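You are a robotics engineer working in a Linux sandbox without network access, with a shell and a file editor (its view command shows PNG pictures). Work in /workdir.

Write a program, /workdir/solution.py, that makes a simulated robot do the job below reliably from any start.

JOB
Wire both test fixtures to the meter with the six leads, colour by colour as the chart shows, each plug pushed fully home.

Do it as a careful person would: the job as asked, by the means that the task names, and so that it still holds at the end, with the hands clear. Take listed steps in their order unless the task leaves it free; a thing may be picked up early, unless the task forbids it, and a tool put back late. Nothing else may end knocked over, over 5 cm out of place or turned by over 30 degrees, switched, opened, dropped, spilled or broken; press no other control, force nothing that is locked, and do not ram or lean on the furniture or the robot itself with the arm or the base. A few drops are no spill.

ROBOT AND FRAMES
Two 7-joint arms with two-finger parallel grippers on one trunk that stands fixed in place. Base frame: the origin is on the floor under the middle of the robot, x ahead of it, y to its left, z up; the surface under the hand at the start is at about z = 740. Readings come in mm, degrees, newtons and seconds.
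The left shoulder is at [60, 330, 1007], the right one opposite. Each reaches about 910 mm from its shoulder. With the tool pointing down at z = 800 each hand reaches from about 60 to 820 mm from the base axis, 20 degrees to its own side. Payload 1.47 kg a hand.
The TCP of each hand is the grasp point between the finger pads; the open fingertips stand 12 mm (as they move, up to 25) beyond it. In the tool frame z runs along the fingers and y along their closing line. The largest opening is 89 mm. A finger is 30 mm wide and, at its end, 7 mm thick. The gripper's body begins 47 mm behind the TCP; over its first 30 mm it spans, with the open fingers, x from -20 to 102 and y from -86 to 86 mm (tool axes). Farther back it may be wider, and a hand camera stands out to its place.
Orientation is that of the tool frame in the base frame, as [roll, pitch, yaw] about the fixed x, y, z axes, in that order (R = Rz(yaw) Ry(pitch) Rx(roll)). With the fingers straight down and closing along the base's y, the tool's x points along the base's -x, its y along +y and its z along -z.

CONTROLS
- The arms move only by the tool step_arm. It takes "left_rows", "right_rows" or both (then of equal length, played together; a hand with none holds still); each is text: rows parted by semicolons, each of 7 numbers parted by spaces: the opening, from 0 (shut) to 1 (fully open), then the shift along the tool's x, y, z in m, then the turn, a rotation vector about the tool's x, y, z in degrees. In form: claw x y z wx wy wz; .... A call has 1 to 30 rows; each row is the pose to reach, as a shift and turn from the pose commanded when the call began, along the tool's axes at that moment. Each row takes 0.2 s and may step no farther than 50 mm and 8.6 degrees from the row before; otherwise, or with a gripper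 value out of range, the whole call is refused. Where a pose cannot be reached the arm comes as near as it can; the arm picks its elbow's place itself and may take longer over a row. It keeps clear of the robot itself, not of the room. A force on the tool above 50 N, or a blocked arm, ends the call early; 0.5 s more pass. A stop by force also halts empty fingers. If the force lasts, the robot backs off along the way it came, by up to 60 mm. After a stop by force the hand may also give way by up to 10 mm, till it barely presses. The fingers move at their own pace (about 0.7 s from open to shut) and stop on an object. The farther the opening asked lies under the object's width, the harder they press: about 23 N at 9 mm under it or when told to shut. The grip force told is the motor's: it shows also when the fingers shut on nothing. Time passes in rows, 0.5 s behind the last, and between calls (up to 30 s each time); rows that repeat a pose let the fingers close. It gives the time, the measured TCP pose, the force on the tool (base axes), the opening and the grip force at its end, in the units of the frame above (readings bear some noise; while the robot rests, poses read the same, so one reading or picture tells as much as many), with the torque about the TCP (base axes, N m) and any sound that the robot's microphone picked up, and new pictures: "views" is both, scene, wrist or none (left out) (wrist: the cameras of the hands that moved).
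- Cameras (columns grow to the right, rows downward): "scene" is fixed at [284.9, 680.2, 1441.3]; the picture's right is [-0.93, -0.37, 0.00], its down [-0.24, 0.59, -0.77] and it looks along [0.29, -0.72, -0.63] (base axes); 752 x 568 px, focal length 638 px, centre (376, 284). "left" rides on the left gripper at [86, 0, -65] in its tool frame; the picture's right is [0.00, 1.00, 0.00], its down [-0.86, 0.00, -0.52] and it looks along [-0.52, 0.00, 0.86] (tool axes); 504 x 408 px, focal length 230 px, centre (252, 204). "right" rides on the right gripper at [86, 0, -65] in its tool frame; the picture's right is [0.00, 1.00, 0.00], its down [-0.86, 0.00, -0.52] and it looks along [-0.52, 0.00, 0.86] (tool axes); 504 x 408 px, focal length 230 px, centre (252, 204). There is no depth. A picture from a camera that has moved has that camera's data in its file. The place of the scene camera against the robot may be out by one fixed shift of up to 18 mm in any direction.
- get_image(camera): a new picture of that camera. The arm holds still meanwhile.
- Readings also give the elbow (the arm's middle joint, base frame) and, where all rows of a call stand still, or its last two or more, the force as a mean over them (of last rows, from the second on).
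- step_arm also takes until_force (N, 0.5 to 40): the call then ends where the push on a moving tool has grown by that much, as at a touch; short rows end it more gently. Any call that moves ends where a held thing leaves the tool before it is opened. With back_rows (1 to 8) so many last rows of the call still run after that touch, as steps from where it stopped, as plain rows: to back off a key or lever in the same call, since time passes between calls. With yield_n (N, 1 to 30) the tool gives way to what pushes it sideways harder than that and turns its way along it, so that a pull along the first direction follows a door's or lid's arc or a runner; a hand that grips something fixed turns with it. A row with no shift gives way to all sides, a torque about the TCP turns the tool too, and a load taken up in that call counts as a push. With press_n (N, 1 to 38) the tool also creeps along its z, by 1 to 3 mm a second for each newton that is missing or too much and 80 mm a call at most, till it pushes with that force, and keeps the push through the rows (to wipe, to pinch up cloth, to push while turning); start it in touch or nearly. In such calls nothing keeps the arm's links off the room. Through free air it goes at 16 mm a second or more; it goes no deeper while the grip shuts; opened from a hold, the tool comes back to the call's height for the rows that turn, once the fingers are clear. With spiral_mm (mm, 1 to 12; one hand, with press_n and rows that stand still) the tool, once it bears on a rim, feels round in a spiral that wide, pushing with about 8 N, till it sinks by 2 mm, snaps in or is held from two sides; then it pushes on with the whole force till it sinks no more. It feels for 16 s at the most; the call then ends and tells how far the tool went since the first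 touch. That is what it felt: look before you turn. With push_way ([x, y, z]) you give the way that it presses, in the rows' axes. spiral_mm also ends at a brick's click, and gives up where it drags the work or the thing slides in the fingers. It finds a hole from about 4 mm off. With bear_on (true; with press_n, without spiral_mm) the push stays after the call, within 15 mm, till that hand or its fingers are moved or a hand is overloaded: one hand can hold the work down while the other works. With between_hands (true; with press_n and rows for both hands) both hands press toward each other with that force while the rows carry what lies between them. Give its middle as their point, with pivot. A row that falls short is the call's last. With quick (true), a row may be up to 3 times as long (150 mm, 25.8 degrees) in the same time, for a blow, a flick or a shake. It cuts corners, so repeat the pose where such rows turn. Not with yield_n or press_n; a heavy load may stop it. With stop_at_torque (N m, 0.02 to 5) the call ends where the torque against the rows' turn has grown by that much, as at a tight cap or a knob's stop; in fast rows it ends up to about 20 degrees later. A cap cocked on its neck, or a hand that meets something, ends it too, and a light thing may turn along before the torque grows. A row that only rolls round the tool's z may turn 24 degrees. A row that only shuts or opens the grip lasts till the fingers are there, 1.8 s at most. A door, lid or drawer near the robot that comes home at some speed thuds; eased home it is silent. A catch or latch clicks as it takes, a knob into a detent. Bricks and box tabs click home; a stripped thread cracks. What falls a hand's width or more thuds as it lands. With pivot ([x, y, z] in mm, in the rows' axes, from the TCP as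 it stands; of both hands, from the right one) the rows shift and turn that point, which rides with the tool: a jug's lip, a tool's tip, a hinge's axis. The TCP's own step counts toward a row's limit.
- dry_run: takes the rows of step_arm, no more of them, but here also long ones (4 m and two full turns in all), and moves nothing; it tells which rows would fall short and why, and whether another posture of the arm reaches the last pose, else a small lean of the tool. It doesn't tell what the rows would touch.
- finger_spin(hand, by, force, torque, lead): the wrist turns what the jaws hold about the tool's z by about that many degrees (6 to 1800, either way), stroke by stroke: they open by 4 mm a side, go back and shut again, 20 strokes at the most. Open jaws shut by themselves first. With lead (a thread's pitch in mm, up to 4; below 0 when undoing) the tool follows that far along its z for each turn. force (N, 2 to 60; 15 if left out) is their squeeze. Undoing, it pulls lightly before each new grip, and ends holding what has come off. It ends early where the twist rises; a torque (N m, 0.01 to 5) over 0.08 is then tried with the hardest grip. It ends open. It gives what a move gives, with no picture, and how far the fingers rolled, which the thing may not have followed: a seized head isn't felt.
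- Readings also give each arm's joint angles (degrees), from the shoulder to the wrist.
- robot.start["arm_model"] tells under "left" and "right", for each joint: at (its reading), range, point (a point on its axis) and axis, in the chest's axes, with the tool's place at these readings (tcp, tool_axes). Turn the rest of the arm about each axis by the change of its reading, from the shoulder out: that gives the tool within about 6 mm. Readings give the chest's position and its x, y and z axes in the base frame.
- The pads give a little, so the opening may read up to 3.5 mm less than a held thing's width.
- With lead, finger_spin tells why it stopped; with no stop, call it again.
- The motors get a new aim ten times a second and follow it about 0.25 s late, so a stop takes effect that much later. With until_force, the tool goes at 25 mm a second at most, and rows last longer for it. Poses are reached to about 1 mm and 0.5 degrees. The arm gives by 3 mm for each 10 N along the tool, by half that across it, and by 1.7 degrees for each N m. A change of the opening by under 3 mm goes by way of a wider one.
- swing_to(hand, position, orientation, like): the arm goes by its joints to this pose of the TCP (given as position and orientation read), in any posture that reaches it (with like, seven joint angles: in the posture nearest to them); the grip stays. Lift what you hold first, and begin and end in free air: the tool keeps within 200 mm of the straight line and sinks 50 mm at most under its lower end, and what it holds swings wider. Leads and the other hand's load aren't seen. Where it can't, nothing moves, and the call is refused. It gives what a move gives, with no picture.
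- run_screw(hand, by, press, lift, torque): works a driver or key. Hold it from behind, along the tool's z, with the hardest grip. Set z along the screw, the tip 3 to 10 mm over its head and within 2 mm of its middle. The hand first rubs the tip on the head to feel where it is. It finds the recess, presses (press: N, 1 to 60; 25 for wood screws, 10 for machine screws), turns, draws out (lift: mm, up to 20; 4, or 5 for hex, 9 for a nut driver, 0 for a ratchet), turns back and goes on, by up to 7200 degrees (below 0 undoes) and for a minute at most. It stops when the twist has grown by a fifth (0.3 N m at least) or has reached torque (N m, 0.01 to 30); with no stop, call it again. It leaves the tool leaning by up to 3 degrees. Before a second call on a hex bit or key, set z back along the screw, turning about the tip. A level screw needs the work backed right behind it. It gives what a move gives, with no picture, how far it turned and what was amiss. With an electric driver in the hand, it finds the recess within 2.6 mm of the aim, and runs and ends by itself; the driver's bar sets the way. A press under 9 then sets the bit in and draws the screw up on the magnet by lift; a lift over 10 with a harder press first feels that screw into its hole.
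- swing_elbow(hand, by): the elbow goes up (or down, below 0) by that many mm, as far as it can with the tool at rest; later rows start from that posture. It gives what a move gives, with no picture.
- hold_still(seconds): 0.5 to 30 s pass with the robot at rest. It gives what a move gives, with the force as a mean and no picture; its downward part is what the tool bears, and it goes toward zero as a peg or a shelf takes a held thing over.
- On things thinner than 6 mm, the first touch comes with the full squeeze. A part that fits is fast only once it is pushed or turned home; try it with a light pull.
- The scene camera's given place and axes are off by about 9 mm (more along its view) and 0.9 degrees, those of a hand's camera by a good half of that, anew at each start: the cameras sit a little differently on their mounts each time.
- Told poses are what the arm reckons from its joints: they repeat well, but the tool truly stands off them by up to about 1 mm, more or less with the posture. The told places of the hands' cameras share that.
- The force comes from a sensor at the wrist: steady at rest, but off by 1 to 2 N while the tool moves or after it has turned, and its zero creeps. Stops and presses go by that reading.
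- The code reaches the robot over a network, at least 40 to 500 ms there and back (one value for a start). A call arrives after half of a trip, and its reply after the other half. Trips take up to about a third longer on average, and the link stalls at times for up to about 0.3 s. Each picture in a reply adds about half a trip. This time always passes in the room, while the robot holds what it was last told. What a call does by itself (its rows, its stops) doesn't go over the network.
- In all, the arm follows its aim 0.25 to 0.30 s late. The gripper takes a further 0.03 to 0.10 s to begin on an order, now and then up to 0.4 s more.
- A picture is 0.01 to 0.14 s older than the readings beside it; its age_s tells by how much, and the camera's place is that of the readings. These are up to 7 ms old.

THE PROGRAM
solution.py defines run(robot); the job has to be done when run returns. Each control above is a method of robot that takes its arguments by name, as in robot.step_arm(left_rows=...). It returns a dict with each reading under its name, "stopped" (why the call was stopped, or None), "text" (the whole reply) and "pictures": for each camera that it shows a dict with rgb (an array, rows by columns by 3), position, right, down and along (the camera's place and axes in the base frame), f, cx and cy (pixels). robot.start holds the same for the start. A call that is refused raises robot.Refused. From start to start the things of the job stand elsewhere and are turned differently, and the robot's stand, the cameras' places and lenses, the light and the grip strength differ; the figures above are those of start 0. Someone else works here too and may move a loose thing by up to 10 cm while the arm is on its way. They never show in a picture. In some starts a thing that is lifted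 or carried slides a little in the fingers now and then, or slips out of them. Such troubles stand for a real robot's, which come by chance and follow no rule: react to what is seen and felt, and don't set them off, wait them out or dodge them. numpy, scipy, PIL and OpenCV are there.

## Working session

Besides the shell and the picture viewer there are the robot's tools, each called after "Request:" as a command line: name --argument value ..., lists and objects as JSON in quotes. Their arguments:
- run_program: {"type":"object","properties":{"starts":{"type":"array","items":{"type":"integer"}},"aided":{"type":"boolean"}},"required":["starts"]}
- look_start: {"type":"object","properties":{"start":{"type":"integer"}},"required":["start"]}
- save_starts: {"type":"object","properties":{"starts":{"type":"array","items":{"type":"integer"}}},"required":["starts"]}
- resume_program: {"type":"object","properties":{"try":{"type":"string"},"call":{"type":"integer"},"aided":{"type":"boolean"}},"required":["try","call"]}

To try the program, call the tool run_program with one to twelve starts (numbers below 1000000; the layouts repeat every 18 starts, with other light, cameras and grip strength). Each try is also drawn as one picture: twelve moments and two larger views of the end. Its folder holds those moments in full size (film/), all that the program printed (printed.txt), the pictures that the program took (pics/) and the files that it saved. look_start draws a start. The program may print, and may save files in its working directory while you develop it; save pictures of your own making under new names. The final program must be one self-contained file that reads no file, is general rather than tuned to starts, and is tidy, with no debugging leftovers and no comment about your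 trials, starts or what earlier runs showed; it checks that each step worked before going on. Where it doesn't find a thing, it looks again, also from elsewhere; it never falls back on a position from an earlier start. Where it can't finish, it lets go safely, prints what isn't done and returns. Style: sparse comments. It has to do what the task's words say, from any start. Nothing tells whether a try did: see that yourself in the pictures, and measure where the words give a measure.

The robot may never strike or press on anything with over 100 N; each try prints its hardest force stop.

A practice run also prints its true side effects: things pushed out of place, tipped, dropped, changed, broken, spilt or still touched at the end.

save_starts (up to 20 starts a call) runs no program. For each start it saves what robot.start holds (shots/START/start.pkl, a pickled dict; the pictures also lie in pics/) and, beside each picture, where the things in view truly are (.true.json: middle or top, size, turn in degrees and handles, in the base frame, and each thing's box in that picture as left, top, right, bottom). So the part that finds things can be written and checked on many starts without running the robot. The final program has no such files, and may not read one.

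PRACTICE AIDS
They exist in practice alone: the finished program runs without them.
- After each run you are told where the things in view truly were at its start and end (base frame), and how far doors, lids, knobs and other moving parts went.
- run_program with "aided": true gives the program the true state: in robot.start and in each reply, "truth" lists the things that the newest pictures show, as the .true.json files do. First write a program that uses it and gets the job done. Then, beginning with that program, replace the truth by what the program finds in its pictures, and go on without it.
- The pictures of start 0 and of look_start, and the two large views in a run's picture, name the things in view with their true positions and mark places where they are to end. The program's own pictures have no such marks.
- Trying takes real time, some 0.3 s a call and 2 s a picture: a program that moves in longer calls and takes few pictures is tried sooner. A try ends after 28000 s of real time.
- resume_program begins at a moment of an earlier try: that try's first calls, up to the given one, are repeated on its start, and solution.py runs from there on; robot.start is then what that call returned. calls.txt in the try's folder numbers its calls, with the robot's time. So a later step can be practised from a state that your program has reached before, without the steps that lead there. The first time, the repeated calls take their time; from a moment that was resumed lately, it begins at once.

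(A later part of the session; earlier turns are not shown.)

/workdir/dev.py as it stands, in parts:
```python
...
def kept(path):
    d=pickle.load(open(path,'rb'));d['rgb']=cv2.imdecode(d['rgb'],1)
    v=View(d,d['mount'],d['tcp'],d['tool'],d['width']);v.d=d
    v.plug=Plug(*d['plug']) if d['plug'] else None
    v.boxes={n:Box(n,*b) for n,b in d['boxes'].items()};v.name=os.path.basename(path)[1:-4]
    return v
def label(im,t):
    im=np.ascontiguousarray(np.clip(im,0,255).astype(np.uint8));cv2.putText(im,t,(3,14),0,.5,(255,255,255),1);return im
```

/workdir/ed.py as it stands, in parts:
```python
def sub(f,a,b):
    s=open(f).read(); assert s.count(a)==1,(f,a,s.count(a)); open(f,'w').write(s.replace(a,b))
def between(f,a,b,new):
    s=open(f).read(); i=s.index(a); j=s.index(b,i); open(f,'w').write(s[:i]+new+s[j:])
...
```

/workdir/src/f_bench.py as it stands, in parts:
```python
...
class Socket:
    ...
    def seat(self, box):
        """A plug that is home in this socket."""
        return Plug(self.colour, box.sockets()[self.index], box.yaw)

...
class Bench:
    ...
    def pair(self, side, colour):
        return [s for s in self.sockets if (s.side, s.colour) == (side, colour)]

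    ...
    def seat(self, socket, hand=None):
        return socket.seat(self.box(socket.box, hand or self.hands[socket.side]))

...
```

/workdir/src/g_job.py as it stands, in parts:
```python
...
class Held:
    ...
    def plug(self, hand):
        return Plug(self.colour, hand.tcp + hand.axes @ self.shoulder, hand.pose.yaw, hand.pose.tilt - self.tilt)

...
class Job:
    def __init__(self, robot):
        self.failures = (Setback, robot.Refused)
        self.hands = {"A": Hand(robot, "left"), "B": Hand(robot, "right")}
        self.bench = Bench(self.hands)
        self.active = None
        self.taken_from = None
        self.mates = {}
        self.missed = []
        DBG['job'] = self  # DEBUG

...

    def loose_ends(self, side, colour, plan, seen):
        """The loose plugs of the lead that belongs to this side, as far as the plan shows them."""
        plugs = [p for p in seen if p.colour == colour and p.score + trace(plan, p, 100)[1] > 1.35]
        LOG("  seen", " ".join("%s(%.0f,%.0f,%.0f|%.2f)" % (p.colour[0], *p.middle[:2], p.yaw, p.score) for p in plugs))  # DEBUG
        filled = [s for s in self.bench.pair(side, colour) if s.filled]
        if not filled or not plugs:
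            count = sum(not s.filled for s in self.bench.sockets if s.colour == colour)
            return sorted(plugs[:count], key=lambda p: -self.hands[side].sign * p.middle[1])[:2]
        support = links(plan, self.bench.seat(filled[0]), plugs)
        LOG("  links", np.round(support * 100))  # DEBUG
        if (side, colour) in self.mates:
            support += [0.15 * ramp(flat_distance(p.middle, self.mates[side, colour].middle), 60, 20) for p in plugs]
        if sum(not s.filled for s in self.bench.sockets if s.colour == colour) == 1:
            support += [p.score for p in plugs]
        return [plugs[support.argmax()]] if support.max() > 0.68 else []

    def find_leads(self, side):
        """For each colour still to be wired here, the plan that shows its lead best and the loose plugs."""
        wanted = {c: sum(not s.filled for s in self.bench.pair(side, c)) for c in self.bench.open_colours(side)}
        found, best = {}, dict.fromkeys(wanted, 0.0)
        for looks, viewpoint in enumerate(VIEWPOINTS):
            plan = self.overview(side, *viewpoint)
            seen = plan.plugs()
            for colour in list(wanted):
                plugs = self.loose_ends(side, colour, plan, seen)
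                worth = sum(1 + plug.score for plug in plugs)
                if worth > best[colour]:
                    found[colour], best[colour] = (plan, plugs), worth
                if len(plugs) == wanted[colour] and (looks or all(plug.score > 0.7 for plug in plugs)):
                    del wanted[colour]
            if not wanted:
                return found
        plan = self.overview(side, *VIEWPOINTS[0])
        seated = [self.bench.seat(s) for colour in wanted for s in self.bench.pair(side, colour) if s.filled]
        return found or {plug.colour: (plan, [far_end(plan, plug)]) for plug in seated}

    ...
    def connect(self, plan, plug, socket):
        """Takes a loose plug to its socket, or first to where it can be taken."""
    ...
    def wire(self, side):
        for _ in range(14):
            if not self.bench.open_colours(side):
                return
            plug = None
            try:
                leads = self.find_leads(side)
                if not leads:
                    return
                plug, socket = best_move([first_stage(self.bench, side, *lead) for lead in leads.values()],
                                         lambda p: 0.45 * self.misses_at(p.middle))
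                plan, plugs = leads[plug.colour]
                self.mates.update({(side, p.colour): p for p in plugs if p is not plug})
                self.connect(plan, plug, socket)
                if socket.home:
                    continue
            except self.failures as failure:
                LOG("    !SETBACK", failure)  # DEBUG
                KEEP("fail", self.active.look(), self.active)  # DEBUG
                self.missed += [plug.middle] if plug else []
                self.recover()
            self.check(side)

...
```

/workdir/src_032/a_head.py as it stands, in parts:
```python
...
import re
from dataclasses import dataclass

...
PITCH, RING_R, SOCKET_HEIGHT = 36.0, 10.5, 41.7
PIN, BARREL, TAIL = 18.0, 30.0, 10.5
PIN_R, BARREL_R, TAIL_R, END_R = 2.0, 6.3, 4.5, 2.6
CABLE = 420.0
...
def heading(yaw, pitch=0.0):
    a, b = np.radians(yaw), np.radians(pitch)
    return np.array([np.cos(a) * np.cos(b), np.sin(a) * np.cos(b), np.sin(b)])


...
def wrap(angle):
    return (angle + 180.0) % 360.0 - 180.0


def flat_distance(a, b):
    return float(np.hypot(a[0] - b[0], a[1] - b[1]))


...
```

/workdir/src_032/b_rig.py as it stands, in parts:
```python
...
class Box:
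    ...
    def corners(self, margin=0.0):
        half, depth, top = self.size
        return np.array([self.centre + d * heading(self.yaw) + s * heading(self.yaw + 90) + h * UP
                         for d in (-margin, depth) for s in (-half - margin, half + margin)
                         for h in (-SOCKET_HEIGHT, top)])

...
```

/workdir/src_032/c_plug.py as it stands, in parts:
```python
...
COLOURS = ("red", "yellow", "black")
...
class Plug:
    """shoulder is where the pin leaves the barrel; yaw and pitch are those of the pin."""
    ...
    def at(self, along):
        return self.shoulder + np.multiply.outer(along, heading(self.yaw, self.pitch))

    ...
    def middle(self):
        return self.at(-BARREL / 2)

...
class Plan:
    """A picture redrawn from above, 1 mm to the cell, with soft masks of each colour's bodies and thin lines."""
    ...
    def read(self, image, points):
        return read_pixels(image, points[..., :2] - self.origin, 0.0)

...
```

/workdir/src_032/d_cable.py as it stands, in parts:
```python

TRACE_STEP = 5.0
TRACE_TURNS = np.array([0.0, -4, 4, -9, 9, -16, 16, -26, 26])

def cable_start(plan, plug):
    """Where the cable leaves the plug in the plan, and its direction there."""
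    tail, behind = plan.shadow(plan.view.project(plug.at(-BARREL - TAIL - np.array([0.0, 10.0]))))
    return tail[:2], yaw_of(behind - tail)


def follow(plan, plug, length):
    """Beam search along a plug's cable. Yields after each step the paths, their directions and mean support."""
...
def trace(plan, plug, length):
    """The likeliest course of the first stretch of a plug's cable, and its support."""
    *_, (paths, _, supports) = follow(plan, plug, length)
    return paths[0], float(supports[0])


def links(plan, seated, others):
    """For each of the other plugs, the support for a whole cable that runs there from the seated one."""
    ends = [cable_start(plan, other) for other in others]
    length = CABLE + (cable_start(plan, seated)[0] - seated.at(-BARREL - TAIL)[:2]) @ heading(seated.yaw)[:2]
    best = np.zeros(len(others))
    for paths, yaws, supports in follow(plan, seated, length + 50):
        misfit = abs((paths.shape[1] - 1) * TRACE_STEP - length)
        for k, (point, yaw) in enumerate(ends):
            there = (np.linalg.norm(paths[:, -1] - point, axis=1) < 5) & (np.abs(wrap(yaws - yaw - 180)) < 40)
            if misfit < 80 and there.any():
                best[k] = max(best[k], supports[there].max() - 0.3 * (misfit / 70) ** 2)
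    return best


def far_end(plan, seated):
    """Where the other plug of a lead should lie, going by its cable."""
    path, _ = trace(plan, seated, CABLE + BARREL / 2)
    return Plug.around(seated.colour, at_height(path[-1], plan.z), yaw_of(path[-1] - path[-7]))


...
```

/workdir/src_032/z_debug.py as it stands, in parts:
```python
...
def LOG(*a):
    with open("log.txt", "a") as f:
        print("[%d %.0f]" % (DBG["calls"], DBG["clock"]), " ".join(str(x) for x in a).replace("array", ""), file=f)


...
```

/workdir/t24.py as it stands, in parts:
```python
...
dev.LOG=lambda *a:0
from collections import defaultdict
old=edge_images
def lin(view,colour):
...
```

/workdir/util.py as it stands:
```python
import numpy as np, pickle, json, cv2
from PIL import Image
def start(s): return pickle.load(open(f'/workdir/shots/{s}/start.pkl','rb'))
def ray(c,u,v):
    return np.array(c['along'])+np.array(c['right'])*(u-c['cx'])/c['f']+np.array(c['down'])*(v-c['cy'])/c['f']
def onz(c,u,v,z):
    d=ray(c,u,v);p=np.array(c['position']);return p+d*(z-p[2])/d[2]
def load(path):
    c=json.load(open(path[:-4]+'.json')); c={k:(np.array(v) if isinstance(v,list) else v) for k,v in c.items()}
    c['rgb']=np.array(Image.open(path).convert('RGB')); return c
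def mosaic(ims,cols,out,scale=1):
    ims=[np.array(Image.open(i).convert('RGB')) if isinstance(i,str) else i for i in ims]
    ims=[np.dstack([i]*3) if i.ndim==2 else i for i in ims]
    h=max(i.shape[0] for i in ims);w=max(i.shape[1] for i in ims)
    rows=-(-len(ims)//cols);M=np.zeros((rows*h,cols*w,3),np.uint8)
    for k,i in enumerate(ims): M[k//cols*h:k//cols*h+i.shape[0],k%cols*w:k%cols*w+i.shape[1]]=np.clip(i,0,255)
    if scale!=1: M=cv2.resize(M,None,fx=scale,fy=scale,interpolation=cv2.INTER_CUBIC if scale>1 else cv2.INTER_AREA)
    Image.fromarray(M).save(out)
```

```bash
cd /workdir && cat > t28.py <<'EOF'
from dev import *
def plan_of(v):
    seated=[Plug(c,s,y) for c,s,y in v.d['extra']]
    solids=[b.corners(4) for b in v.boxes.values()]+[s for p in seated for s in p.solids(2.5)[1:3]]
    return Plan(v,v.boxes['meter'].centre[2]-SOCKET_HEIGHT+BARREL_R,solids,380),seated
def link_paths(plan, seated, others):
    ends = [cable_start(plan, other) for other in others]
    length = CABLE + (cable_start(plan, seated)[0] - seated.at(-BARREL - TAIL)[:2]) @ heading(seated.yaw)[:2]
    best = [(0,None)]*len(others)
    for paths, yaws, supports in follow(plan, seated, length + 50):
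        misfit = abs((paths.shape[1] - 1) * TRACE_STEP - length)
        for k, (point, yaw) in enumerate(ends):
            there = (np.linalg.norm(paths[:, -1] - point, axis=1) < 5) & (np.abs(wrap(yaws - yaw - 180)) < 40)
            if misfit < 80 and there.any():
                s=supports[there].max() - 0.3 * (misfit / 70) ** 2
                if s>best[k][0]: best[k]=(s,paths[there][supports[there].argmax()])
    return best
if __name__=='__main__':
    ims=[]
    for spec in sys.argv[1:]:
        run,n,c=spec.split(':');v=kept(f'runs/{run}/v{int(n):03d}_over.pkl')
        plan,seated=plan_of(v);col=[x for x in COLOURS if x[0]==c][0]
        plugs=[p for p in plan.plugs() if p.colour==col and p.score+trace(plan,p,100)[1]>1.35]
        S=[p for p in seated if p.colour==col][0]
        im=np.ascontiguousarray(np.clip(plan.rgb*1.1,0,255).astype(np.uint8))
        im2=np.ascontiguousarray(np.dstack([np.maximum(plan.lines[col],.45*(plan.any+1-plan.seen))]*3).clip(0,1)*255).astype(np.uint8)
        for (s,path),cc in zip(link_paths(plan,S,plugs),[(0,255,0),(255,0,255),(0,0,255),(255,128,0)]):
            if path is not None:
                for q in path: cv2.circle(im,tuple(map(int,q-plan.origin)),1,cc,-1)
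        for i in (im,im2): ims.append(label(i.transpose(1,0,2)[::-1,::-1][100:450,60:-60],spec[9:]))
    mosaic(ims,2,'tmp/a.png',.9)
EOF
python3 t28.py 033_start147:148:b 033_start148:177:b 033_start158:200:b 023_start49:139:b
```

```text
(no output)
```

View /workdir/tmp/a.png

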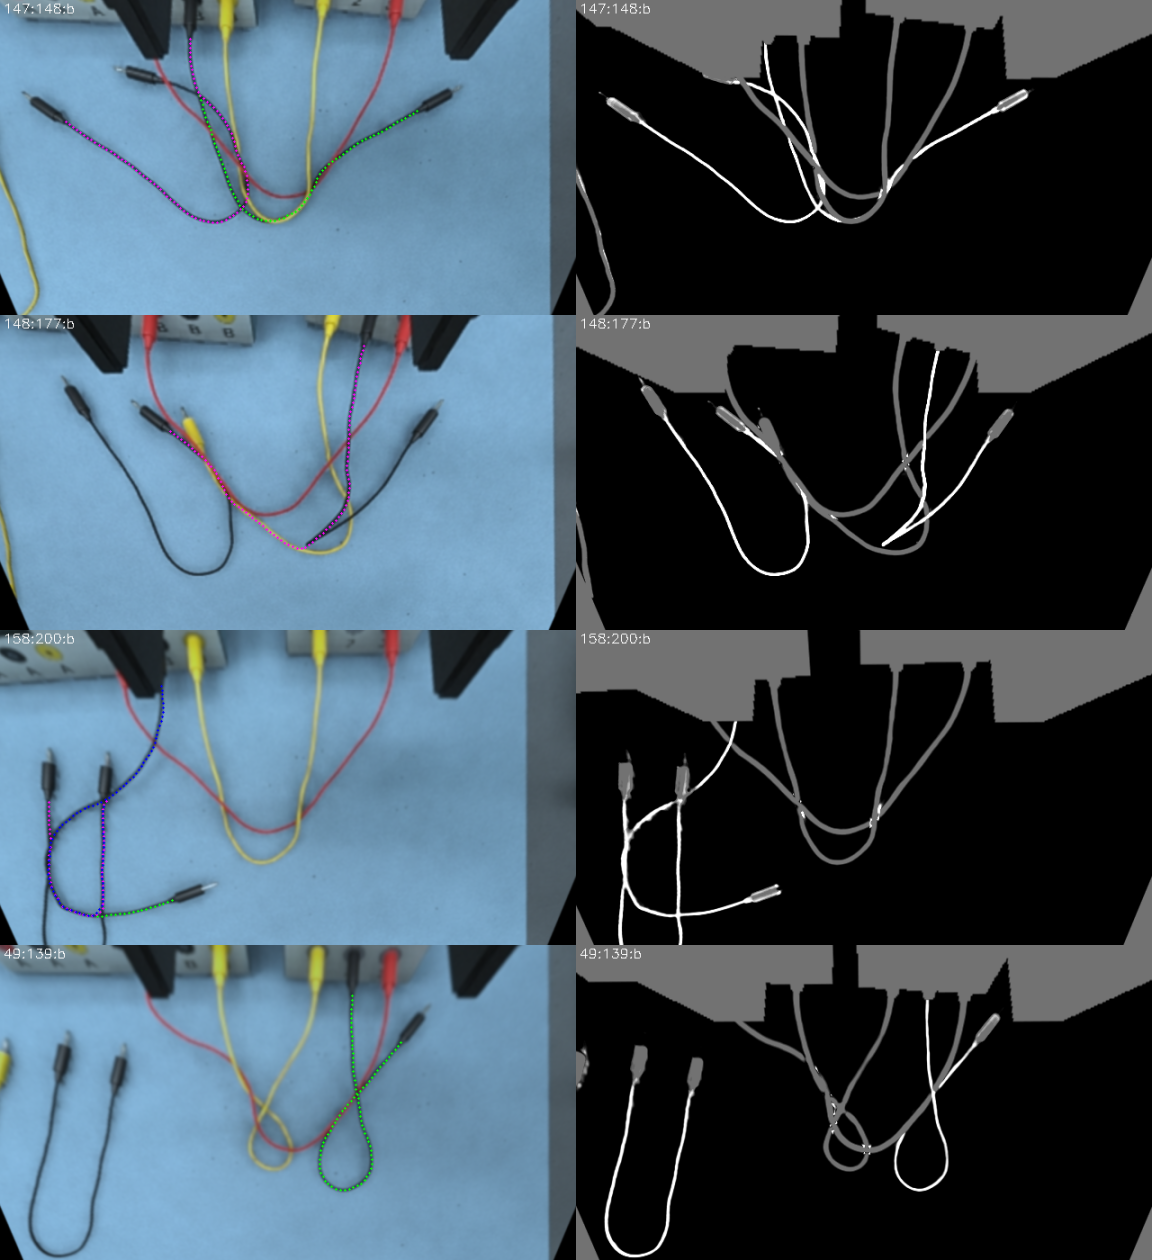

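```bash
cd /workdir && cat > t29.py <<'EOF'
import glob,re,sys,numpy as np,collections
ramp=lambda x,a,b: float(np.clip((x-a)/(b-a),0,1))
near=lambda p,os,r: max([ramp(np.hypot(p[0]-o[0],p[1]-o[1]),r,r/3) for o in os],default=0)
M=[]
for f in sorted(glob.glob('runs/0*/log.txt')):
    n=int(f.split('/')[1][:3])
    if n<int(sys.argv[1]): continue
    L=open(f).read().split('\n');own=collections.defaultdict(list);oth=collections.defaultdict(list)
    for i,l in enumerate(L):
        ps=re.findall(r'([rby])\((-?\d+),(-?\d+),(-?\d+)\|([\d.]+)\)',l) if ' seen ' in l else None
        if not ps: continue
        nx=[re.search(r'== \w+ plug at \w+ (.)',x) for x in L[i:]];nx=[m.group(1) for m in nx if m]
        if not nx: continue
        side=nx[0];key=side,ps[0][0];ps=[tuple(map(float,p[1:])) for p in ps]
        m=re.search(r'links \[(.*?)\]',L[i+1]);count=(4 if side=='B' else 2)-bool(m)
        if not m: o=sorted(ps[:count],key=lambda p:p[1]*(1 if side=='B' else -1))[:2]
        else:
            s=np.array(list(map(float,m.group(1).split())))/100+[(count==1)*p[3] for p in ps]
            lean=np.array([.15*near(p,own[key],60)-.2*near(p,oth[key],36) for p in ps])
            e=np.maximum(s,.66)+lean;b=e.argmax();o=[ps[b]] if s[b]+lean[b]>.68 else []
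            riv=max([(s+lean)[k] for k in range(len(ps)) if k!=b and ps[k][3]>.6],default=0)
            M.append(riv)
            if not o or b!=s.argmax() or riv>.6: print(f[5:-8],l[:10],side,[p[:2] for p in ps],s.round(2),lean.round(2),b if o else None)
        if o:
            own[key]=o;oth[key]=([p for p in ps[:count] if p not in o and p[3]>.7]+oth[key])[:4]
print(len(M))
EOF
python3 t29.py 21 | cut -c1-170
```

```text
021_start39 [89 158]   B [(633.0, -320.0), (624.0, 117.0)] [0.89 0.87] [ 0.15 -0.2 ] 0
021_start39 [109 190]  B [(625.0, 117.0), (634.0, -320.0)] [0.87 0.9 ] [-0.2   0.15] 1
021_start39 [133 231]  B [(634.0, -316.0), (626.0, 115.0)] [0.85 0.86] [ 0.15 -0.2 ] 0
023_start57 [92 160]   B [(633.0, -320.0), (624.0, 116.0), (544.0, -109.0)] [0.91 0.89 0.  ] [ 0.15 -0.2   0.  ] 0
023_start57 [114 194]  B [(624.0, 115.0), (634.0, -321.0)] [0.88 0.91] [-0.2   0.15] 1
023_start57 [138 235]  B [(632.0, -314.0), (624.0, 116.0)] [0.87 0.88] [ 0.15 -0.2 ] 0
023_start58 [147 303]  B [(506.0, 190.0)] [0.] [-0.2] None
023_start58 [149 307]  B [(507.0, 191.0), (496.0, 254.0)] [0. 0.] [-0.2  0. ] None
023_start58 [267 566]  B [(535.0, 67.0), (544.0, -310.0), (534.0, -88.0)] [0.   0.88 0.65] [-0.2   0.15  0.  ] 1
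024_start76 [93 162]   B [(542.0, -82.0)] [0.] [0.15] None
024_start76 [95 165]   B [(495.0, 249.0), (554.0, -17.0), (541.0, -80.0)] [0.95 0.75 0.  ] [0.   0.   0.15] 0
032_start130 [334 618]  A [(457.0, -127.0), (559.0, -88.0)] [1.31 1.28] [0.   0.15] 1
032_start93 [99 163]   B [(623.0, 117.0), (632.0, -319.0), (661.0, 9.0), (547.0, -105.0)] [0.89 0.9  0.   0.  ] [-0.2   0.15 -0.2   0.  ] 1
032_start93 [122 199]  B [(634.0, -323.0), (623.0, 116.0), (661.0, 8.0)] [0.89 0.88 0.  ] [ 0.15 -0.2  -0.2 ] 0
032_start93 [148 242]  B [(622.0, 116.0), (635.0, -320.0), (662.0, 10.0)] [0.87 0.88 0.  ] [-0.2   0.15 -0.2 ] 1
033_start147 [98 181]   B [(633.0, -319.0), (622.0, 116.0), (548.0, -106.0)] [0.9  0.89 0.  ] [ 0.15 -0.2   0.  ] 0
033_start147 [122 222]  B [(634.0, -322.0), (623.0, 117.0)] [0.89 0.88] [ 0.15 -0.2 ] 0
033_start147 [148 270]  B [(633.0, -316.0), (623.0, 117.0)] [0.79 0.86] [ 0.15 -0.2 ] 0
033_start147 [270 518]  A [(629.0, 379.0), (600.0, -62.0)] [1.92 0.64] [0.15 0.  ] 0
033_start148 [177 322]  B [(520.0, -298.0), (527.0, 2.0), (546.0, 88.0)] [0.   0.74 0.  ] [ 0.14 -0.2  -0.2 ] None
751
```

```bash
cd /workdir && cat > e2.py <<'EOF'
from ed import *
between(g,'    def loose_ends(self','    def find_leads(self','''    def loose_ends(self, side, colour, plan, seen):
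        """The loose plugs of the lead that belongs to this side, as far as the plan shows them."""
        plugs = [p for p in seen if p.colour == colour and p.score + trace(plan, p, 100)[1] > 1.35]
        LOG("  seen", " ".join("%s(%.0f,%.0f,%.0f|%.2f)" % (p.colour[0], *p.middle[:2], p.yaw, p.score) for p in plugs))  # DEBUG
        filled = [s for s in self.bench.pair(side, colour) if s.filled]
        count = sum(not s.filled for s in self.bench.sockets if s.colour == colour)
        if filled and plugs:
            ends = self.other_end(plan, filled[0], plugs, only_one_left=count == 1)
        else:
            ends = sorted(plugs[:count], key=lambda p: -self.hands[side].sign * p.middle[1])[:2]
            if len(ends) == 2 and not joined(plan, *ends):
                LOG("  !not joined")  # DEBUG
                return ends[:1]
        if ends:
            others = [p for p in plugs[:count] if p.score > 0.7 and all(p is not end for end in ends)]
            self.own_ends[side, colour] = ends
            self.other_ends[side, colour] = (others + self.other_ends[side, colour])[:4]
        return ends

    def other_end(self, plan, socket, plugs, only_one_left):
        """The plug that ends the lead in this socket, if its cable and what was seen before agree on one."""
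        own, others = (known[socket.side, socket.colour] for known in (self.own_ends, self.other_ends))
        support = links(plan, self.bench.seat(socket), plugs)
        LOG("  links", np.round(support * 100))  # DEBUG
        support += [only_one_left * p.score for p in plugs]
        memory = np.array([0.15 * nearness(p, own, 60) - 0.25 * nearness(p, others, 36) for p in plugs])
        best = np.argmax(np.maximum(support, LINKED) + memory)
        return [plugs[best]] if support[best] + memory[best] > LINKED else []

''')
sub(g,'        self.mates = {}\n','        self.own_ends, self.other_ends = defaultdict(list), defaultdict(list)\n')
sub(g,'''                plan, plugs = leads[plug.colour]
                self.mates.update({(side, p.colour): p for p in plugs if p is not plug})
                self.connect(plan, plug, socket)''','''                plan, _ = leads[plug.colour]
                self.connect(plan, plug, socket)''')
sub(d,'TRACE_STEP = 5.0\n','TRACE_STEP, LINKED = 5.0, 0.68\n')
sub(d,'def far_end(plan','''def joined(plan, plug, other):
    """Whether two loose plugs seem to be the ends of one lead."""
    return flat_distance(plug.middle, other.middle) < 110 or links(plan, plug, [other])[0] > LINKED


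def nearness(plug, others, radius):
    return max((ramp(flat_distance(plug.middle, other.middle), radius, radius / 3) for other in others), default=0.0)


def far_end(plan''')
sub(d,'''def links(plan, seated, others):
    """For each of the other plugs, the support for a whole cable that runs there from the seated one."""''','''def links(plan, plug, others):
    """For each of the other plugs, the support for a whole cable that runs there from this one."""''')
sub(d,'''(cable_start(plan, seated)[0] - seated.at(-BARREL - TAIL)[:2]) @ heading(seated.yaw)[:2]''','''(cable_start(plan, plug)[0] - plug.at(-BARREL - TAIL)[:2]) @ heading(plug.yaw)[:2]''')
sub(d,'in follow(plan, seated, length + 50)','in follow(plan, plug, length + 50)')
sub(a,'from dataclasses import','from collections import defaultdict\nfrom dataclasses import')
EOF
cat ed.py; python3 e2.py && sed -i 's/other_ends/foreign_ends/g' src/g_job.py && ./build.sh && sed -n 1,30p src/a_head.py && grep -n "def find_leads" -B3 src/g_job.py
```

```text
def sub(f,a,b):
    s=open(f).read(); assert s.count(a)==1,(f,a,s.count(a)); open(f,'w').write(s.replace(a,b))
def between(f,a,b,new):
    s=open(f).read(); i=s.index(a); j=s.index(b,i); open(f,'w').write(s[:i]+new+s[j:])
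a,b,c,d,h,f,g,z=['src/'+n+'.py' for n in 'a_head b_rig c_plug d_cable e_hand f_bench g_job z_debug'.split()]
1743 solution.py
"""Wires two test fixtures to the meter with six banana leads. Lengths in mm, angles in degrees."""
import contextlib
import functools
import itertools
import re
from collections import defaultdict
from dataclasses import dataclass

import cv2
import numpy as np
from scipy import ndimage
from scipy.optimize import least_squares
from scipy.spatial.transform import Rotation

# The chart: lead colours of each group of sockets, from left to right.
FIXTURE_COLOURS = {"A": ("red", "black", "yellow"), "B": ("yellow", "black", "red")}
METER_COLOURS = ("red", "black", "yellow")

PITCH, RING_R, SOCKET_HEIGHT = 36.0, 10.5, 41.7
PIN, BARREL, TAIL = 18.0, 30.0, 10.5
PIN_R, BARREL_R, TAIL_R, END_R = 2.0, 6.3, 4.5, 2.6
CABLE = 420.0
FINGER_REACH, FINGER_HALF, FINGER_THICK = 24.0, 15.0, 7.0
OPENING, FULL_OPEN = 21.0, 89.0
ROUGH_TABLE_Z = 740.0
UP = np.array([0.0, 0.0, 1.0])


class Setback(Exception):
    """A step did not work out."""
177-        best = np.argmax(np.maximum(support, LINKED) + memory)
178-        return [plugs[best]] if support[best] + memory[best] > LINKED else []
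179-
180:    def find_leads(self, side):
```

Request:
run_program --starts '[148,166,184,165,176,172,171,175,163,169,173,179]'

```text
start 148: the program ran to its end; ended at 2025 s after 1033 calls; force stops 0; side effects: none; picture: runs/034_start148/film.png
truly, at the start (base frame, mm): red test lead middle [433.0, 331.0, 743.0]; red plug middle [567.0, 359.0, 746.0], turned -92.0 degrees; red plug middle [565.0, 295.0, 746.0], turned -92.0 degrees; black test lead middle [425.0, 57.0, 743.0]; black plug middle [561.0, 89.0, 746.0], turned -90.0 degrees; black plug middle [553.0, 29.0, 746.0], turned -87.0 degrees; yellow test lead middle [375.0, 201.0, 743.0]; yellow plug middle [499.0, 256.0, 746.0], turned -79.0 degrees; yellow plug middle [511.0, 193.0, 746.0], turned -79.0 degrees; yellow test lead middle [424.0, -17.0, 743.0]; yellow plug middle [559.0, -18.0, 746.0], turned -101.0 degrees; yellow plug middle [546.0, -82.0, 746.0], turned -108.0 degrees; black test lead middle [410.0, -406.0, 743.0]; black plug middle [510.0, -314.0, 746.0], turned -61.0 degrees; black plug middle [541.0, -370.0, 746.0], turned -61.0 degrees; red test lead middle [374.0, -206.0, 743.0]
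truly, at the end (base frame, mm): red test lead middle [502.0, 221.0, 760.0]; red plug middle [634.0, 298.0, 782.0], turned -93.0 degrees; red plug middle [621.0, 130.0, 782.0], turned -95.0 degrees; black test lead middle [527.0, 129.0, 767.0]; black plug middle [631.0, 262.0, 782.0], turned -93.0 degrees; black plug middle [617.0, 94.0, 782.0], turned -95.0 degrees; yellow test lead middle [498.0, 153.0, 757.0]; yellow plug middle [629.0, 226.0, 782.0], turned -93.0 degrees; yellow plug middle [615.0, 58.0, 782.0], turned -95.0 degrees; yellow test lead middle [514.0, -66.0, 754.0]; yellow plug middle [549.0, -115.0, 748.0], turned -148.0 degrees; yellow plug middle [619.0, -196.0, 782.0], turned -105.0 degrees; black test lead middle [527.0, -109.0, 768.0]; black plug middle [606.0, -50.0, 782.0], turned -95.0 degrees; black plug middle [610.0, -231.0, 782.0], turned -105.0 degrees; red test lead middle [492.0, -128.0, 757.0]
Not done: yellow plug at meter B

start 166: the program ran to its end; ended at 1006 s after 535 calls; force stops 0; side effects: none; picture: runs/034_start166/film.png
truly, at the start (base frame, mm): red test lead middle [433.0, 331.0, 743.0]; red plug middle [567.0, 359.0, 746.0], turned -92.0 degrees; red plug middle [565.0, 295.0, 746.0], turned -92.0 degrees; black test lead middle [425.0, 57.0, 743.0]; black plug middle [561.0, 89.0, 746.0], turned -90.0 degrees; black plug middle [553.0, 29.0, 746.0], turned -87.0 degrees; yellow test lead middle [375.0, 201.0, 743.0]; yellow plug middle [499.0, 256.0, 746.0], turned -79.0 degrees; yellow plug middle [511.0, 193.0, 746.0], turned -79.0 degrees; yellow test lead middle [424.0, -17.0, 743.0]; yellow plug middle [559.0, -18.0, 746.0], turned -101.0 degrees; yellow plug middle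 [546.0, -82.0, 746.0], turned -108.0 degrees; black test lead middle [410.0, -406.0, 743.0]; black plug middle [510.0, -314.0, 746.0], turned -61.0 degrees; black plug middle [541.0, -370.0, 746.0], turned -61.0 degrees; red test lead middle [374.0, -206.0, 743.0]
truly, at the end (base frame, mm): red test lead middle [502.0, 221.0, 760.0]; red plug middle [634.0, 298.0, 782.0], turned -93.0 degrees; red plug middle [621.0, 130.0, 782.0], turned -95.0 degrees; black test lead middle [546.0, 116.0, 774.0]; black plug middle [631.0, 262.0, 782.0], turned -93.0 degrees; black plug middle [618.0, 94.0, 782.0], turned -95.0 degrees; yellow test lead middle [498.0, 154.0, 757.0]; yellow plug middle [629.0, 226.0, 782.0], turned -93.0 degrees; yellow test lead middle [485.0, -130.0, 758.0]; yellow plug middle [603.0, -85.0, 782.0], turned -95.0 degrees; yellow plug middle [620.0, -196.0, 782.0], turned -105.0 degrees; black test lead middle [515.0, -126.0, 766.0]; black plug middle [606.0, -50.0, 782.0], turned -94.0 degrees; black plug middle [610.0, -230.0, 782.0], turned -105.0 degrees; red test lead middle [499.0, -108.0, 762.0]; red plug middle [609.0, -13.0, 782.0], turned -95.0 degrees
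All twelve plugs are home.

start 184: the program ran to its end; ended at 1490 s after 807 calls; force stops 0; side effects: none; picture: runs/034_start184/film.png
truly, at the start (base frame, mm): red test lead middle [433.0, 331.0, 743.0]; red plug middle [567.0, 359.0, 746.0], turned -92.0 degrees; red plug middle [565.0, 295.0, 746.0], turned -92.0 degrees; black test lead middle [425.0, 57.0, 743.0]; black plug middle [561.0, 89.0, 746.0], turned -90.0 degrees; black plug middle [553.0, 29.0, 746.0], turned -87.0 degrees; yellow test lead middle [375.0, 201.0, 743.0]; yellow plug middle [499.0, 256.0, 746.0], turned -79.0 degrees; yellow plug middle [511.0, 193.0, 746.0], turned -79.0 degrees; yellow test lead middle [424.0, -17.0, 743.0]; yellow plug middle [559.0, -18.0, 746.0], turned -101.0 degrees; yellow plug middle [546.0, -82.0, 746.0], turned -108.0 degrees; black test lead middle [410.0, -406.0, 743.0]; black plug middle [510.0, -314.0, 746.0], turned -61.0 degrees; black plug middle [541.0, -370.0, 746.0], turned -61.0 degrees; red test lead middle [374.0, -206.0, 743.0]
truly, at the end (base frame, mm): red test lead middle [502.0, 225.0, 760.0]; red plug middle [634.0, 298.0, 782.0], turned -93.0 degrees; red plug middle [621.0, 130.0, 782.0], turned -95.0 degrees; black test lead middle [554.0, 137.0, 788.0]; black plug middle [631.0, 262.0, 782.0], turned -93.0 degrees; black plug middle [617.0, 94.0, 782.0], turned -94.0 degrees; yellow test lead middle [498.0, 153.0, 758.0]; yellow plug middle [629.0, 226.0, 782.0], turned -94.0 degrees; yellow plug middle [615.0, 58.0, 782.0], turned -95.0 degrees; yellow test lead middle [551.0, -64.0, 783.0]; yellow plug middle [603.0, -85.0, 782.0], turned 85.0 degrees; yellow plug middle [619.0, -196.0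, 782.0], turned -105.0 degrees; black test lead middle [542.0, -97.0, 767.0]; black plug middle [606.0, -50.0, 782.0], turned -94.0 degrees; black plug middle [610.0, -231.0, 782.0], turned -105.0 degrees; red test lead middle [536.0, -130.0, 771.0]
All twelve plugs are home.

start 165: the program ran to its end; ended at 737 s after 366 calls; force stops 0; side effects: none; picture: runs/034_start165/film.png
truly, at the start (base frame, mm): red test lead middle [498.0, 415.0, 743.0]; red plug middle [629.0, 378.0, 746.0], turned -119.0 degrees; red plug middle [598.0, 322.0, 746.0], turned -119.0 degrees; black test lead middle [506.0, 75.0, 743.0]; black plug middle [633.0, 123.0, 746.0], turned -81.0 degrees; black plug middle [641.0, 59.0, 746.0], turned -88.0 degrees; yellow test lead middle [476.0, 180.0, 743.0]; yellow plug middle [592.0, 250.0, 746.0], turned -72.0 degrees; yellow plug middle [612.0, 189.0, 746.0], turned -72.0 degrees; yellow test lead middle [486.0, 7.0, 743.0]; yellow plug middle [622.0, 8.0, 746.0], turned -102.0 degrees; yellow plug middle [607.0, -55.0, 746.0], turned -103.0 degrees; black test lead middle [506.0, -298.0, 743.0]; black plug middle [638.0, -253.0, 746.0], turned -80.0 degrees; black plug middle [638.0, -317.0, 746.0], turned -86.0 degrees; red test lead middle [504.0, -261.0, 743.0]
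truly, at the end (base frame, mm): red test lead middle [590.0, 225.0, 762.0]; red plug middle [708.0, 329.0, 782.0], turned -90.0 degrees; red plug middle [715.0, 124.0, 782.0], turned -93.0 degrees; black test lead middle [590.0, 188.0, 762.0]; black plug middle [708.0, 293.0, 782.0], turned -90.0 degrees; black plug middle [714.0, 88.0, 782.0], turned -92.0 degrees; yellow test lead middle [588.0, 155.0, 760.0]; yellow plug middle [707.0, 257.0, 782.0], turned -90.0 degrees; yellow plug middle [712.0, 52.0, 782.0], turned -93.0 degrees; yellow test lead middle [590.0, -134.0, 760.0]; yellow plug middle [706.0, -92.0, 782.0], turned -93.0 degrees; yellow plug middle [730.0, -189.0, 782.0], turned -97.0 degrees; black test lead middle [593.0, -126.0, 759.0]; black plug middle [707.0, -56.0, 782.0], turned -93.0 degrees; black plug middle [726.0, -225.0, 782.0], turned -97.0 degrees; red test lead middle [602.0, -134.0, 761.0]
Looking for the meter and fixture A again: the views of the sockets disagree
All twelve plugs are home.

start 176: the program ran to its end; ended at 763 s after 439 calls; force stops 0; side effects: none; picture: runs/034_start176/film.png
truly, at the start (base frame, mm): red test lead middle [467.0, 272.0, 744.0]; red plug middle [572.0, 359.0, 746.0], turned -64.0 degrees; red plug middle [599.0, 302.0, 746.0], turned -64.0 degrees; black test lead middle [472.0, 61.0, 743.0]; black plug middle [606.0, 87.0, 746.0], turned -92.0 degrees; black plug middle [601.0, 23.0, 746.0], turned -96.0 degrees; yellow test lead middle [533.0, 267.0, 743.0]; yellow plug middle [663.0, 223.0, 746.0], turned -125.0 degrees; yellow plug middle [626.0, 170.0, 746.0], turned -117.0 degrees; yellow test lead middle [490.0, -29.0, 743.0]; yellow plug middle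 [620.0, -29.0, 746.0], turned -106.0 degrees; yellow plug middle [616.0, -91.0, 746.0], turned -111.0 degrees; black test lead middle [388.0, -188.0, 739.0]; black plug middle [524.0, -178.0, 746.0], turned -99.0 degrees; black plug middle [513.0, -241.0, 746.0], turned -100.0 degrees; red test lead middle [512.0, -236.0, 743.0]
truly, at the end (base frame, mm): red test lead middle [587.0, 246.0, 760.0]; red plug middle [696.0, 128.0, 782.0], turned -86.0 degrees; black test lead middle [584.0, 191.0, 762.0]; black plug middle [708.0, 300.0, 782.0], turned -97.0 degrees; black plug middle [699.0, 92.0, 782.0], turned -86.0 degrees; yellow test lead middle [585.0, 178.0, 760.0]; yellow plug middle [703.0, 264.0, 782.0], turned -97.0 degrees; yellow test lead middle [593.0, -159.0, 758.0]; yellow plug middle [712.0, -87.0, 782.0], turned -86.0 degrees; yellow plug middle [728.0, -210.0, 782.0], turned -89.0 degrees; black test lead middle [597.0, -161.0, 762.0]; black plug middle [710.0, -51.0, 782.0], turned -86.0 degrees; black plug middle [729.0, -246.0, 782.0], turned -89.0 degrees; red test lead middle [606.0, -156.0, 761.0]; red plug middle [707.0, -15.0, 782.0], turned -86.0 degrees; red plug middle [729.0, -282.0, 782.0], turned -90.0 degrees
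All twelve plugs are home.

start 172: the program ran to its end; ended at 715 s after 427 calls; force stops 0; side effects: none; picture: runs/034_start172/film.png
truly, at the start (base frame, mm): red test lead middle [420.0, 307.0, 743.0]; red plug middle [557.0, 315.0, 746.0], turned -100.0 degrees; red plug middle [545.0, 252.0, 746.0], turned -100.0 degrees; black test lead middle [410.0, 45.0, 743.0]; black plug middle [546.0, 62.0, 746.0], turned -97.0 degrees; black plug middle [538.0, -2.0, 746.0], turned -97.0 degrees; yellow test lead middle [311.0, 90.0, 742.0]; yellow plug middle [446.0, 108.0, 746.0], turned -96.0 degrees; yellow plug middle [439.0, 44.0, 746.0], turned -96.0 degrees; yellow test lead middle [411.0, -41.0, 743.0]; yellow plug middle [547.0, -39.0, 746.0], turned -103.0 degrees; yellow plug middle [533.0, -101.0, 746.0], turned -103.0 degrees; black test lead middle [430.0, -395.0, 743.0]; black plug middle [555.0, -366.0, 746.0], turned -94.0 degrees; black plug middle [570.0, -424.0, 746.0], turned -89.0 degrees; red test lead middle [438.0, -314.0, 743.0]
truly, at the end (base frame, mm): red test lead middle [472.0, 153.0, 760.0]; red plug middle [603.0, 241.0, 782.0], turned -89.0 degrees; red plug middle [592.0, 71.0, 782.0], turned -85.0 degrees; black test lead middle [475.0, 108.0, 761.0]; black plug middle [604.0, 205.0, 782.0], turned -89.0 degrees; black plug middle [595.0, 36.0, 782.0], turned -85.0 degrees; yellow test lead middle [477.0, 91.0, 760.0]; yellow plug middle [605.0, 169.0, 782.0], turned -89.0 degrees; yellow plug middle [598.0, 0.0, 782.0], turned -85.0 degrees; yellow test lead middle [508.0, -237.0, 758.0]; yellow plug middle [610.0, -144.0, 782.0], turned -85.0 degrees; yellow plug middle [609.0, -257.0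, 782.0], turned -93.0 degrees; black test lead middle [518.0, -201.0, 765.0]; black plug middle [607.0, -108.0, 782.0], turned -85.0 degrees; black plug middle [608.0, -293.0, 782.0], turned -93.0 degrees; red test lead middle [515.0, -191.0, 765.0]
All twelve plugs are home.

start 171: the program ran to its end; ended at 691 s after 357 calls; force stops 0; side effects: none; picture: runs/034_start171/film.png
truly, at the start (base frame, mm): red test lead middle [373.0, 336.0, 743.0]; red plug middle [512.0, 331.0, 746.0], turned -102.0 degrees; red plug middle [490.0, 272.0, 746.0], turned -105.0 degrees; black test lead middle [417.0, 0.0, 743.0]; black plug middle [550.0, 29.0, 746.0], turned -91.0 degrees; black plug middle [549.0, -35.0, 746.0], turned -91.0 degrees; yellow test lead middle [391.0, 237.0, 743.0]; yellow plug middle [520.0, 196.0, 746.0], turned -118.0 degrees; yellow plug middle [488.0, 140.0, 746.0], turned -124.0 degrees; yellow test lead middle [414.0, -83.0, 743.0]; yellow plug middle [550.0, -75.0, 746.0], turned -100.0 degrees; yellow plug middle [539.0, -138.0, 746.0], turned -100.0 degrees; black test lead middle [335.0, -294.0, 743.0]; black plug middle [467.0, -319.0, 746.0], turned -112.0 degrees; black plug middle [450.0, -363.0, 746.0], turned -104.0 degrees; red test lead middle [430.0, -295.0, 743.0]
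truly, at the end (base frame, mm): red test lead middle [479.0, 162.0, 761.0]; red plug middle [590.0, 268.0, 782.0], turned -89.0 degrees; red plug middle [614.0, 72.0, 782.0], turned -92.0 degrees; black test lead middle [480.0, 119.0, 761.0]; black plug middle [590.0, 232.0, 782.0], turned -89.0 degrees; black plug middle [613.0, 36.0, 782.0], turned -92.0 degrees; yellow test lead middle [479.0, 103.0, 760.0]; yellow plug middle [590.0, 196.0, 782.0], turned -90.0 degrees; yellow plug middle [612.0, 0.0, 782.0], turned -92.0 degrees; yellow test lead middle [489.0, -212.0, 757.0]; yellow plug middle [607.0, -144.0, 782.0], turned -92.0 degrees; yellow plug middle [622.0, -273.0, 782.0], turned -95.0 degrees; black test lead middle [494.0, -199.0, 761.0]; black plug middle [608.0, -108.0, 782.0], turned -92.0 degrees; black plug middle [619.0, -309.0, 782.0], turned -95.0 degrees; red test lead middle [502.0, -211.0, 760.0]
All twelve plugs are home.

start 175: the program ran to its end; ended at 763 s after 365 calls; force stops 0; side effects: none; picture: runs/034_start175/film.png
truly, at the start (base frame, mm): red test lead middle [390.0, 250.0, 743.0]; red plug middle [504.0, 329.0, 746.0], turned -72.0 degrees; red plug middle [523.0, 268.0, 746.0], turned -71.0 degrees; black test lead middle [435.0, 92.0, 743.0]; black plug middle [572.0, 95.0, 746.0], turned -102.0 degrees; black plug middle [558.0, 33.0, 746.0], turned -102.0 degrees; yellow test lead middle [445.0, 228.0, 743.0]; yellow plug middle [582.0, 225.0, 746.0], turned -105.0 degrees; yellow plug middle [563.0, 164.0, 746.0], turned -103.0 degrees; yellow test lead middle [423.0, -43.0, 744.0]; yellow plug middle [543.0, -6.0, 746.0], turned 111.0 degrees; yellow plug middle [551.0,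 -85.0, 746.0], turned 68.0 degrees; black test lead middle [471.0, -269.0, 743.0]; black plug middle [605.0, -296.0, 746.0], turned -115.0 degrees; black plug middle [578.0, -354.0, 746.0], turned -115.0 degrees; red test lead middle [425.0, -180.0, 743.0]
truly, at the end (base frame, mm): red test lead middle [541.0, 228.0, 761.0]; red plug middle [675.0, 323.0, 782.0], turned -85.0 degrees; red plug middle [654.0, 129.0, 782.0], turned -91.0 degrees; black test lead middle [543.0, 187.0, 759.0]; black plug middle [678.0, 287.0, 782.0], turned -85.0 degrees; black plug middle [653.0, 93.0, 782.0], turned -91.0 degrees; yellow test lead middle [545.0, 163.0, 761.0]; yellow plug middle [681.0, 251.0, 782.0], turned -85.0 degrees; yellow plug middle [653.0, 57.0, 782.0], turned -91.0 degrees; yellow test lead middle [528.0, -131.0, 759.0]; yellow plug middle [651.0, -87.0, 782.0], turned 89.0 degrees; yellow plug middle [646.0, -183.0, 782.0], turned 87.0 degrees; black test lead middle [545.0, -123.0, 775.0]; black plug middle [652.0, -51.0, 782.0], turned -90.0 degrees; black plug middle [644.0, -219.0, 782.0], turned -93.0 degrees; red test lead middle [538.0, -146.0, 763.0]
All twelve plugs are home.

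start 163: the program ran to its end; ended at 649 s after 326 calls; force stops 0; side effects: none; picture: runs/034_start163/film.png
truly, at the start (base frame, mm): red test lead middle [379.0, 215.0, 743.0]; red plug middle [502.0, 274.0, 746.0], turned -78.0 degrees; red plug middle [516.0, 211.0, 746.0], turned -78.0 degrees; black test lead middle [372.0, -5.0, 743.0]; black plug middle [508.0, -19.0, 746.0], turned -110.0 degrees; black plug middle [486.0, -80.0, 746.0], turned -110.0 degrees; yellow test lead middle [338.0, 97.0, 743.0]; yellow plug middle [474.0, 105.0, 746.0], turned -100.0 degrees; yellow plug middle [463.0, 42.0, 746.0], turned -100.0 degrees; yellow test lead middle [403.0, -138.0, 743.0]; yellow plug middle [539.0, -128.0, 746.0], turned -99.0 degrees; yellow plug middle [529.0, -191.0, 746.0], turned -99.0 degrees; black test lead middle [399.0, -472.0, 743.0]; black plug middle [513.0, -399.0, 746.0], turned -71.0 degrees; black plug middle [534.0, -459.0, 746.0], turned -71.0 degrees; red test lead middle [422.0, -242.0, 743.0]
truly, at the end (base frame, mm): red test lead middle [524.0, 44.0, 762.0]; red plug middle [611.0, 182.0, 782.0], turned -80.0 degrees; red plug middle [595.0, 17.0, 782.0], turned -83.0 degrees; black test lead middle [484.0, 51.0, 759.0]; black plug middle [617.0, 146.0, 782.0], turned -80.0 degrees; black plug middle [599.0, -19.0, 782.0], turned -83.0 degrees; yellow test lead middle [489.0, 24.0, 760.0]; yellow plug middle [624.0, 111.0, 782.0], turned -80.0 degrees; yellow plug middle [603.0, -55.0, 782.0], turned -83.0 degrees; yellow test lead middle [493.0, -240.0, 759.0]; yellow plug middle [621.0, -197.0, 782.0], turned -83.0 degrees; yellow plug middle [623.0, -295.0, 782.0], turned -101.0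 degrees; black test lead middle [510.0, -239.0, 768.0]; black plug middle [617.0, -162.0, 782.0], turned -83.0 degrees; black plug middle [616.0, -330.0, 782.0], turned -101.0 degrees; red test lead middle [493.0, -242.0, 761.0]
All twelve plugs are home.

start 169: the program ran to its end; ended at 566 s after 319 calls; force stops 0; side effects: none; picture: runs/034_start169/film.png
truly, at the start (base frame, mm): red test lead middle [276.0, 243.0, 742.0]; red plug middle [411.0, 261.0, 746.0], turned -96.0 degrees; red plug middle [404.0, 197.0, 746.0], turned -96.0 degrees; black test lead middle [350.0, 3.0, 743.0]; black plug middle [484.0, 25.0, 746.0], turned -94.0 degrees; black plug middle [479.0, -38.0, 746.0], turned -94.0 degrees; yellow test lead middle [348.0, 134.0, 743.0]; yellow plug middle [477.0, 178.0, 746.0], turned -85.0 degrees; yellow plug middle [483.0, 114.0, 746.0], turned -85.0 degrees; yellow test lead middle [336.0, -148.0, 743.0]; yellow plug middle [471.0, -134.0, 746.0], turned -97.0 degrees; yellow plug middle [463.0, -198.0, 746.0], turned -97.0 degrees; black test lead middle [271.0, -318.0, 743.0]; black plug middle [406.0, -346.0, 746.0], turned -117.0 degrees; black plug middle [376.0, -403.0, 746.0], turned -117.0 degrees; red test lead middle [362.0, -291.0, 743.0]
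truly, at the end (base frame, mm): red test lead middle [438.0, 103.0, 761.0]; red plug middle [552.0, 193.0, 782.0], turned -96.0 degrees; red plug middle [573.0, 23.0, 782.0], turned -90.0 degrees; black test lead middle [437.0, 67.0, 761.0]; black plug middle [548.0, 158.0, 782.0], turned -96.0 degrees; black plug middle [573.0, -13.0, 782.0], turned -90.0 degrees; yellow test lead middle [435.0, 37.0, 760.0]; yellow plug middle [545.0, 122.0, 782.0], turned -96.0 degrees; yellow test lead middle [433.0, -236.0, 756.0]; yellow plug middle [573.0, -193.0, 782.0], turned -90.0 degrees; yellow plug middle [541.0, -291.0, 782.0], turned -87.0 degrees; black test lead middle [434.0, -232.0, 762.0]; black plug middle [573.0, -157.0, 782.0], turned -90.0 degrees; black plug middle [543.0, -327.0, 782.0], turned -87.0 degrees; red test lead middle [444.0, -239.0, 760.0]; red plug middle [573.0, -121.0, 782.0], turned -90.0 degrees
All twelve plugs are home.

start 173: the program ran to its end; ended at 594 s after 325 calls; force stops 0; side effects: none; picture: runs/034_start173/film.png
truly, at the start (base frame, mm): red test lead middle [510.0, 110.0, 743.0]; red plug middle [623.0, 186.0, 746.0], turned -69.0 degrees; red plug middle [645.0, 126.0, 746.0], turned -69.0 degrees; black test lead middle [510.0, -178.0, 744.0]; black plug middle [616.0, -91.0, 746.0], turned -67.0 degrees; black plug middle [642.0, -149.0, 746.0], turned -67.0 degrees; yellow test lead middle [463.0, 35.0, 743.0]; yellow plug middle [595.0, 28.0, 746.0], turned -104.0 degrees; yellow plug middle [586.0, -32.0, 746.0], turned -107.0 degrees; yellow test lead middle [511.0, -209.0, 744.0]; yellow plug middle [646.0, -224.0, 746.0], turned -110.0 degrees; yellow plug middle [625.0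, -284.0, 746.0], turned -106.0 degrees; black test lead middle [439.0, -518.0, 743.0]; black plug middle [569.0, -477.0, 746.0], turned -86.0 degrees; black plug middle [573.0, -541.0, 746.0], turned -86.0 degrees; red test lead middle [521.0, -329.0, 743.0]
truly, at the end (base frame, mm): red test lead middle [610.0, -40.0, 762.0]; red plug middle [706.0, 83.0, 782.0], turned -65.0 degrees; red plug middle [699.0, -85.0, 782.0], turned -88.0 degrees; black test lead middle [588.0, -45.0, 760.0]; black plug middle [721.0, 50.0, 782.0], turned -65.0 degrees; black plug middle [700.0, -121.0, 782.0], turned -89.0 degrees; yellow test lead middle [599.0, -85.0, 763.0]; yellow plug middle [736.0, 18.0, 782.0], turned -65.0 degrees; yellow plug middle [701.0, -157.0, 782.0], turned -89.0 degrees; yellow test lead middle [581.0, -348.0, 758.0]; yellow plug middle [704.0, -301.0, 782.0], turned -89.0 degrees; yellow plug middle [714.0, -411.0, 782.0], turned -104.0 degrees; black test lead middle [622.0, -306.0, 771.0]; black plug middle [704.0, -265.0, 782.0], turned -89.0 degrees; black plug middle [705.0, -445.0, 782.0], turned -104.0 degrees; red test lead middle [585.0, -349.0, 758.0]
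All twelve plugs are home.

start 179: the program ran to its end; ended at 584 s after 359 calls; force stops 0; side effects: none; picture: runs/034_start179/film.png
truly, at the start (base frame, mm): red test lead middle [401.0, 141.0, 743.0]; red plug middle [534.0, 169.0, 746.0], turned -92.0 degrees; red plug middle [532.0, 105.0, 746.0], turned -92.0 degrees; black test lead middle [476.0, -118.0, 745.0]; black plug middle [577.0, -31.0, 746.0], turned -60.0 degrees; black plug middle [609.0, -87.0, 746.0], turned -60.0 degrees; yellow test lead middle [371.0, -48.0, 742.0]; yellow plug middle [503.0, -14.0, 746.0], turned -89.0 degrees; yellow plug middle [504.0, -78.0, 746.0], turned -89.0 degrees; yellow test lead middle [463.0, -166.0, 743.0]; yellow plug middle [599.0, -170.0, 746.0], turned -105.0 degrees; yellow plug middle [583.0, -231.0, 746.0], turned -105.0 degrees; black test lead middle [489.0, -405.0, 743.0]; black plug middle [625.0, -410.0, 746.0], turned -102.0 degrees; black plug middle [608.0, -471.0, 746.0], turned -106.0 degrees; red test lead middle [498.0, -342.0, 744.0]
truly, at the end (base frame, mm): red test lead middle [538.0, 65.0, 760.0]; red plug middle [647.0, 169.0, 782.0], turned -92.0 degrees; red plug middle [673.0, -27.0, 782.0], turned -90.0 degrees; black test lead middle [537.0, 29.0, 763.0]; black plug middle [646.0, 133.0, 782.0], turned -92.0 degrees; black plug middle [673.0, -63.0, 782.0], turned -90.0 degrees; yellow test lead middle [537.0, -1.0, 760.0]; yellow plug middle [644.0, 97.0, 782.0], turned -92.0 degrees; yellow plug middle [673.0, -99.0, 782.0], turned -90.0 degrees; yellow test lead middle [547.0, -290.0, 759.0]; yellow plug middle [673.0, -243.0, 782.0], turned -90.0 degrees; yellow plug middle [678.0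, -346.0, 782.0], turned -92.0 degrees; black test lead middle [550.0, -296.0, 760.0]; black plug middle [673.0, -207.0, 782.0], turned -90.0 degrees; black plug middle [677.0, -382.0, 782.0], turned -92.0 degrees; red test lead middle [558.0, -294.0, 762.0]
All twelve plugs are home.
```

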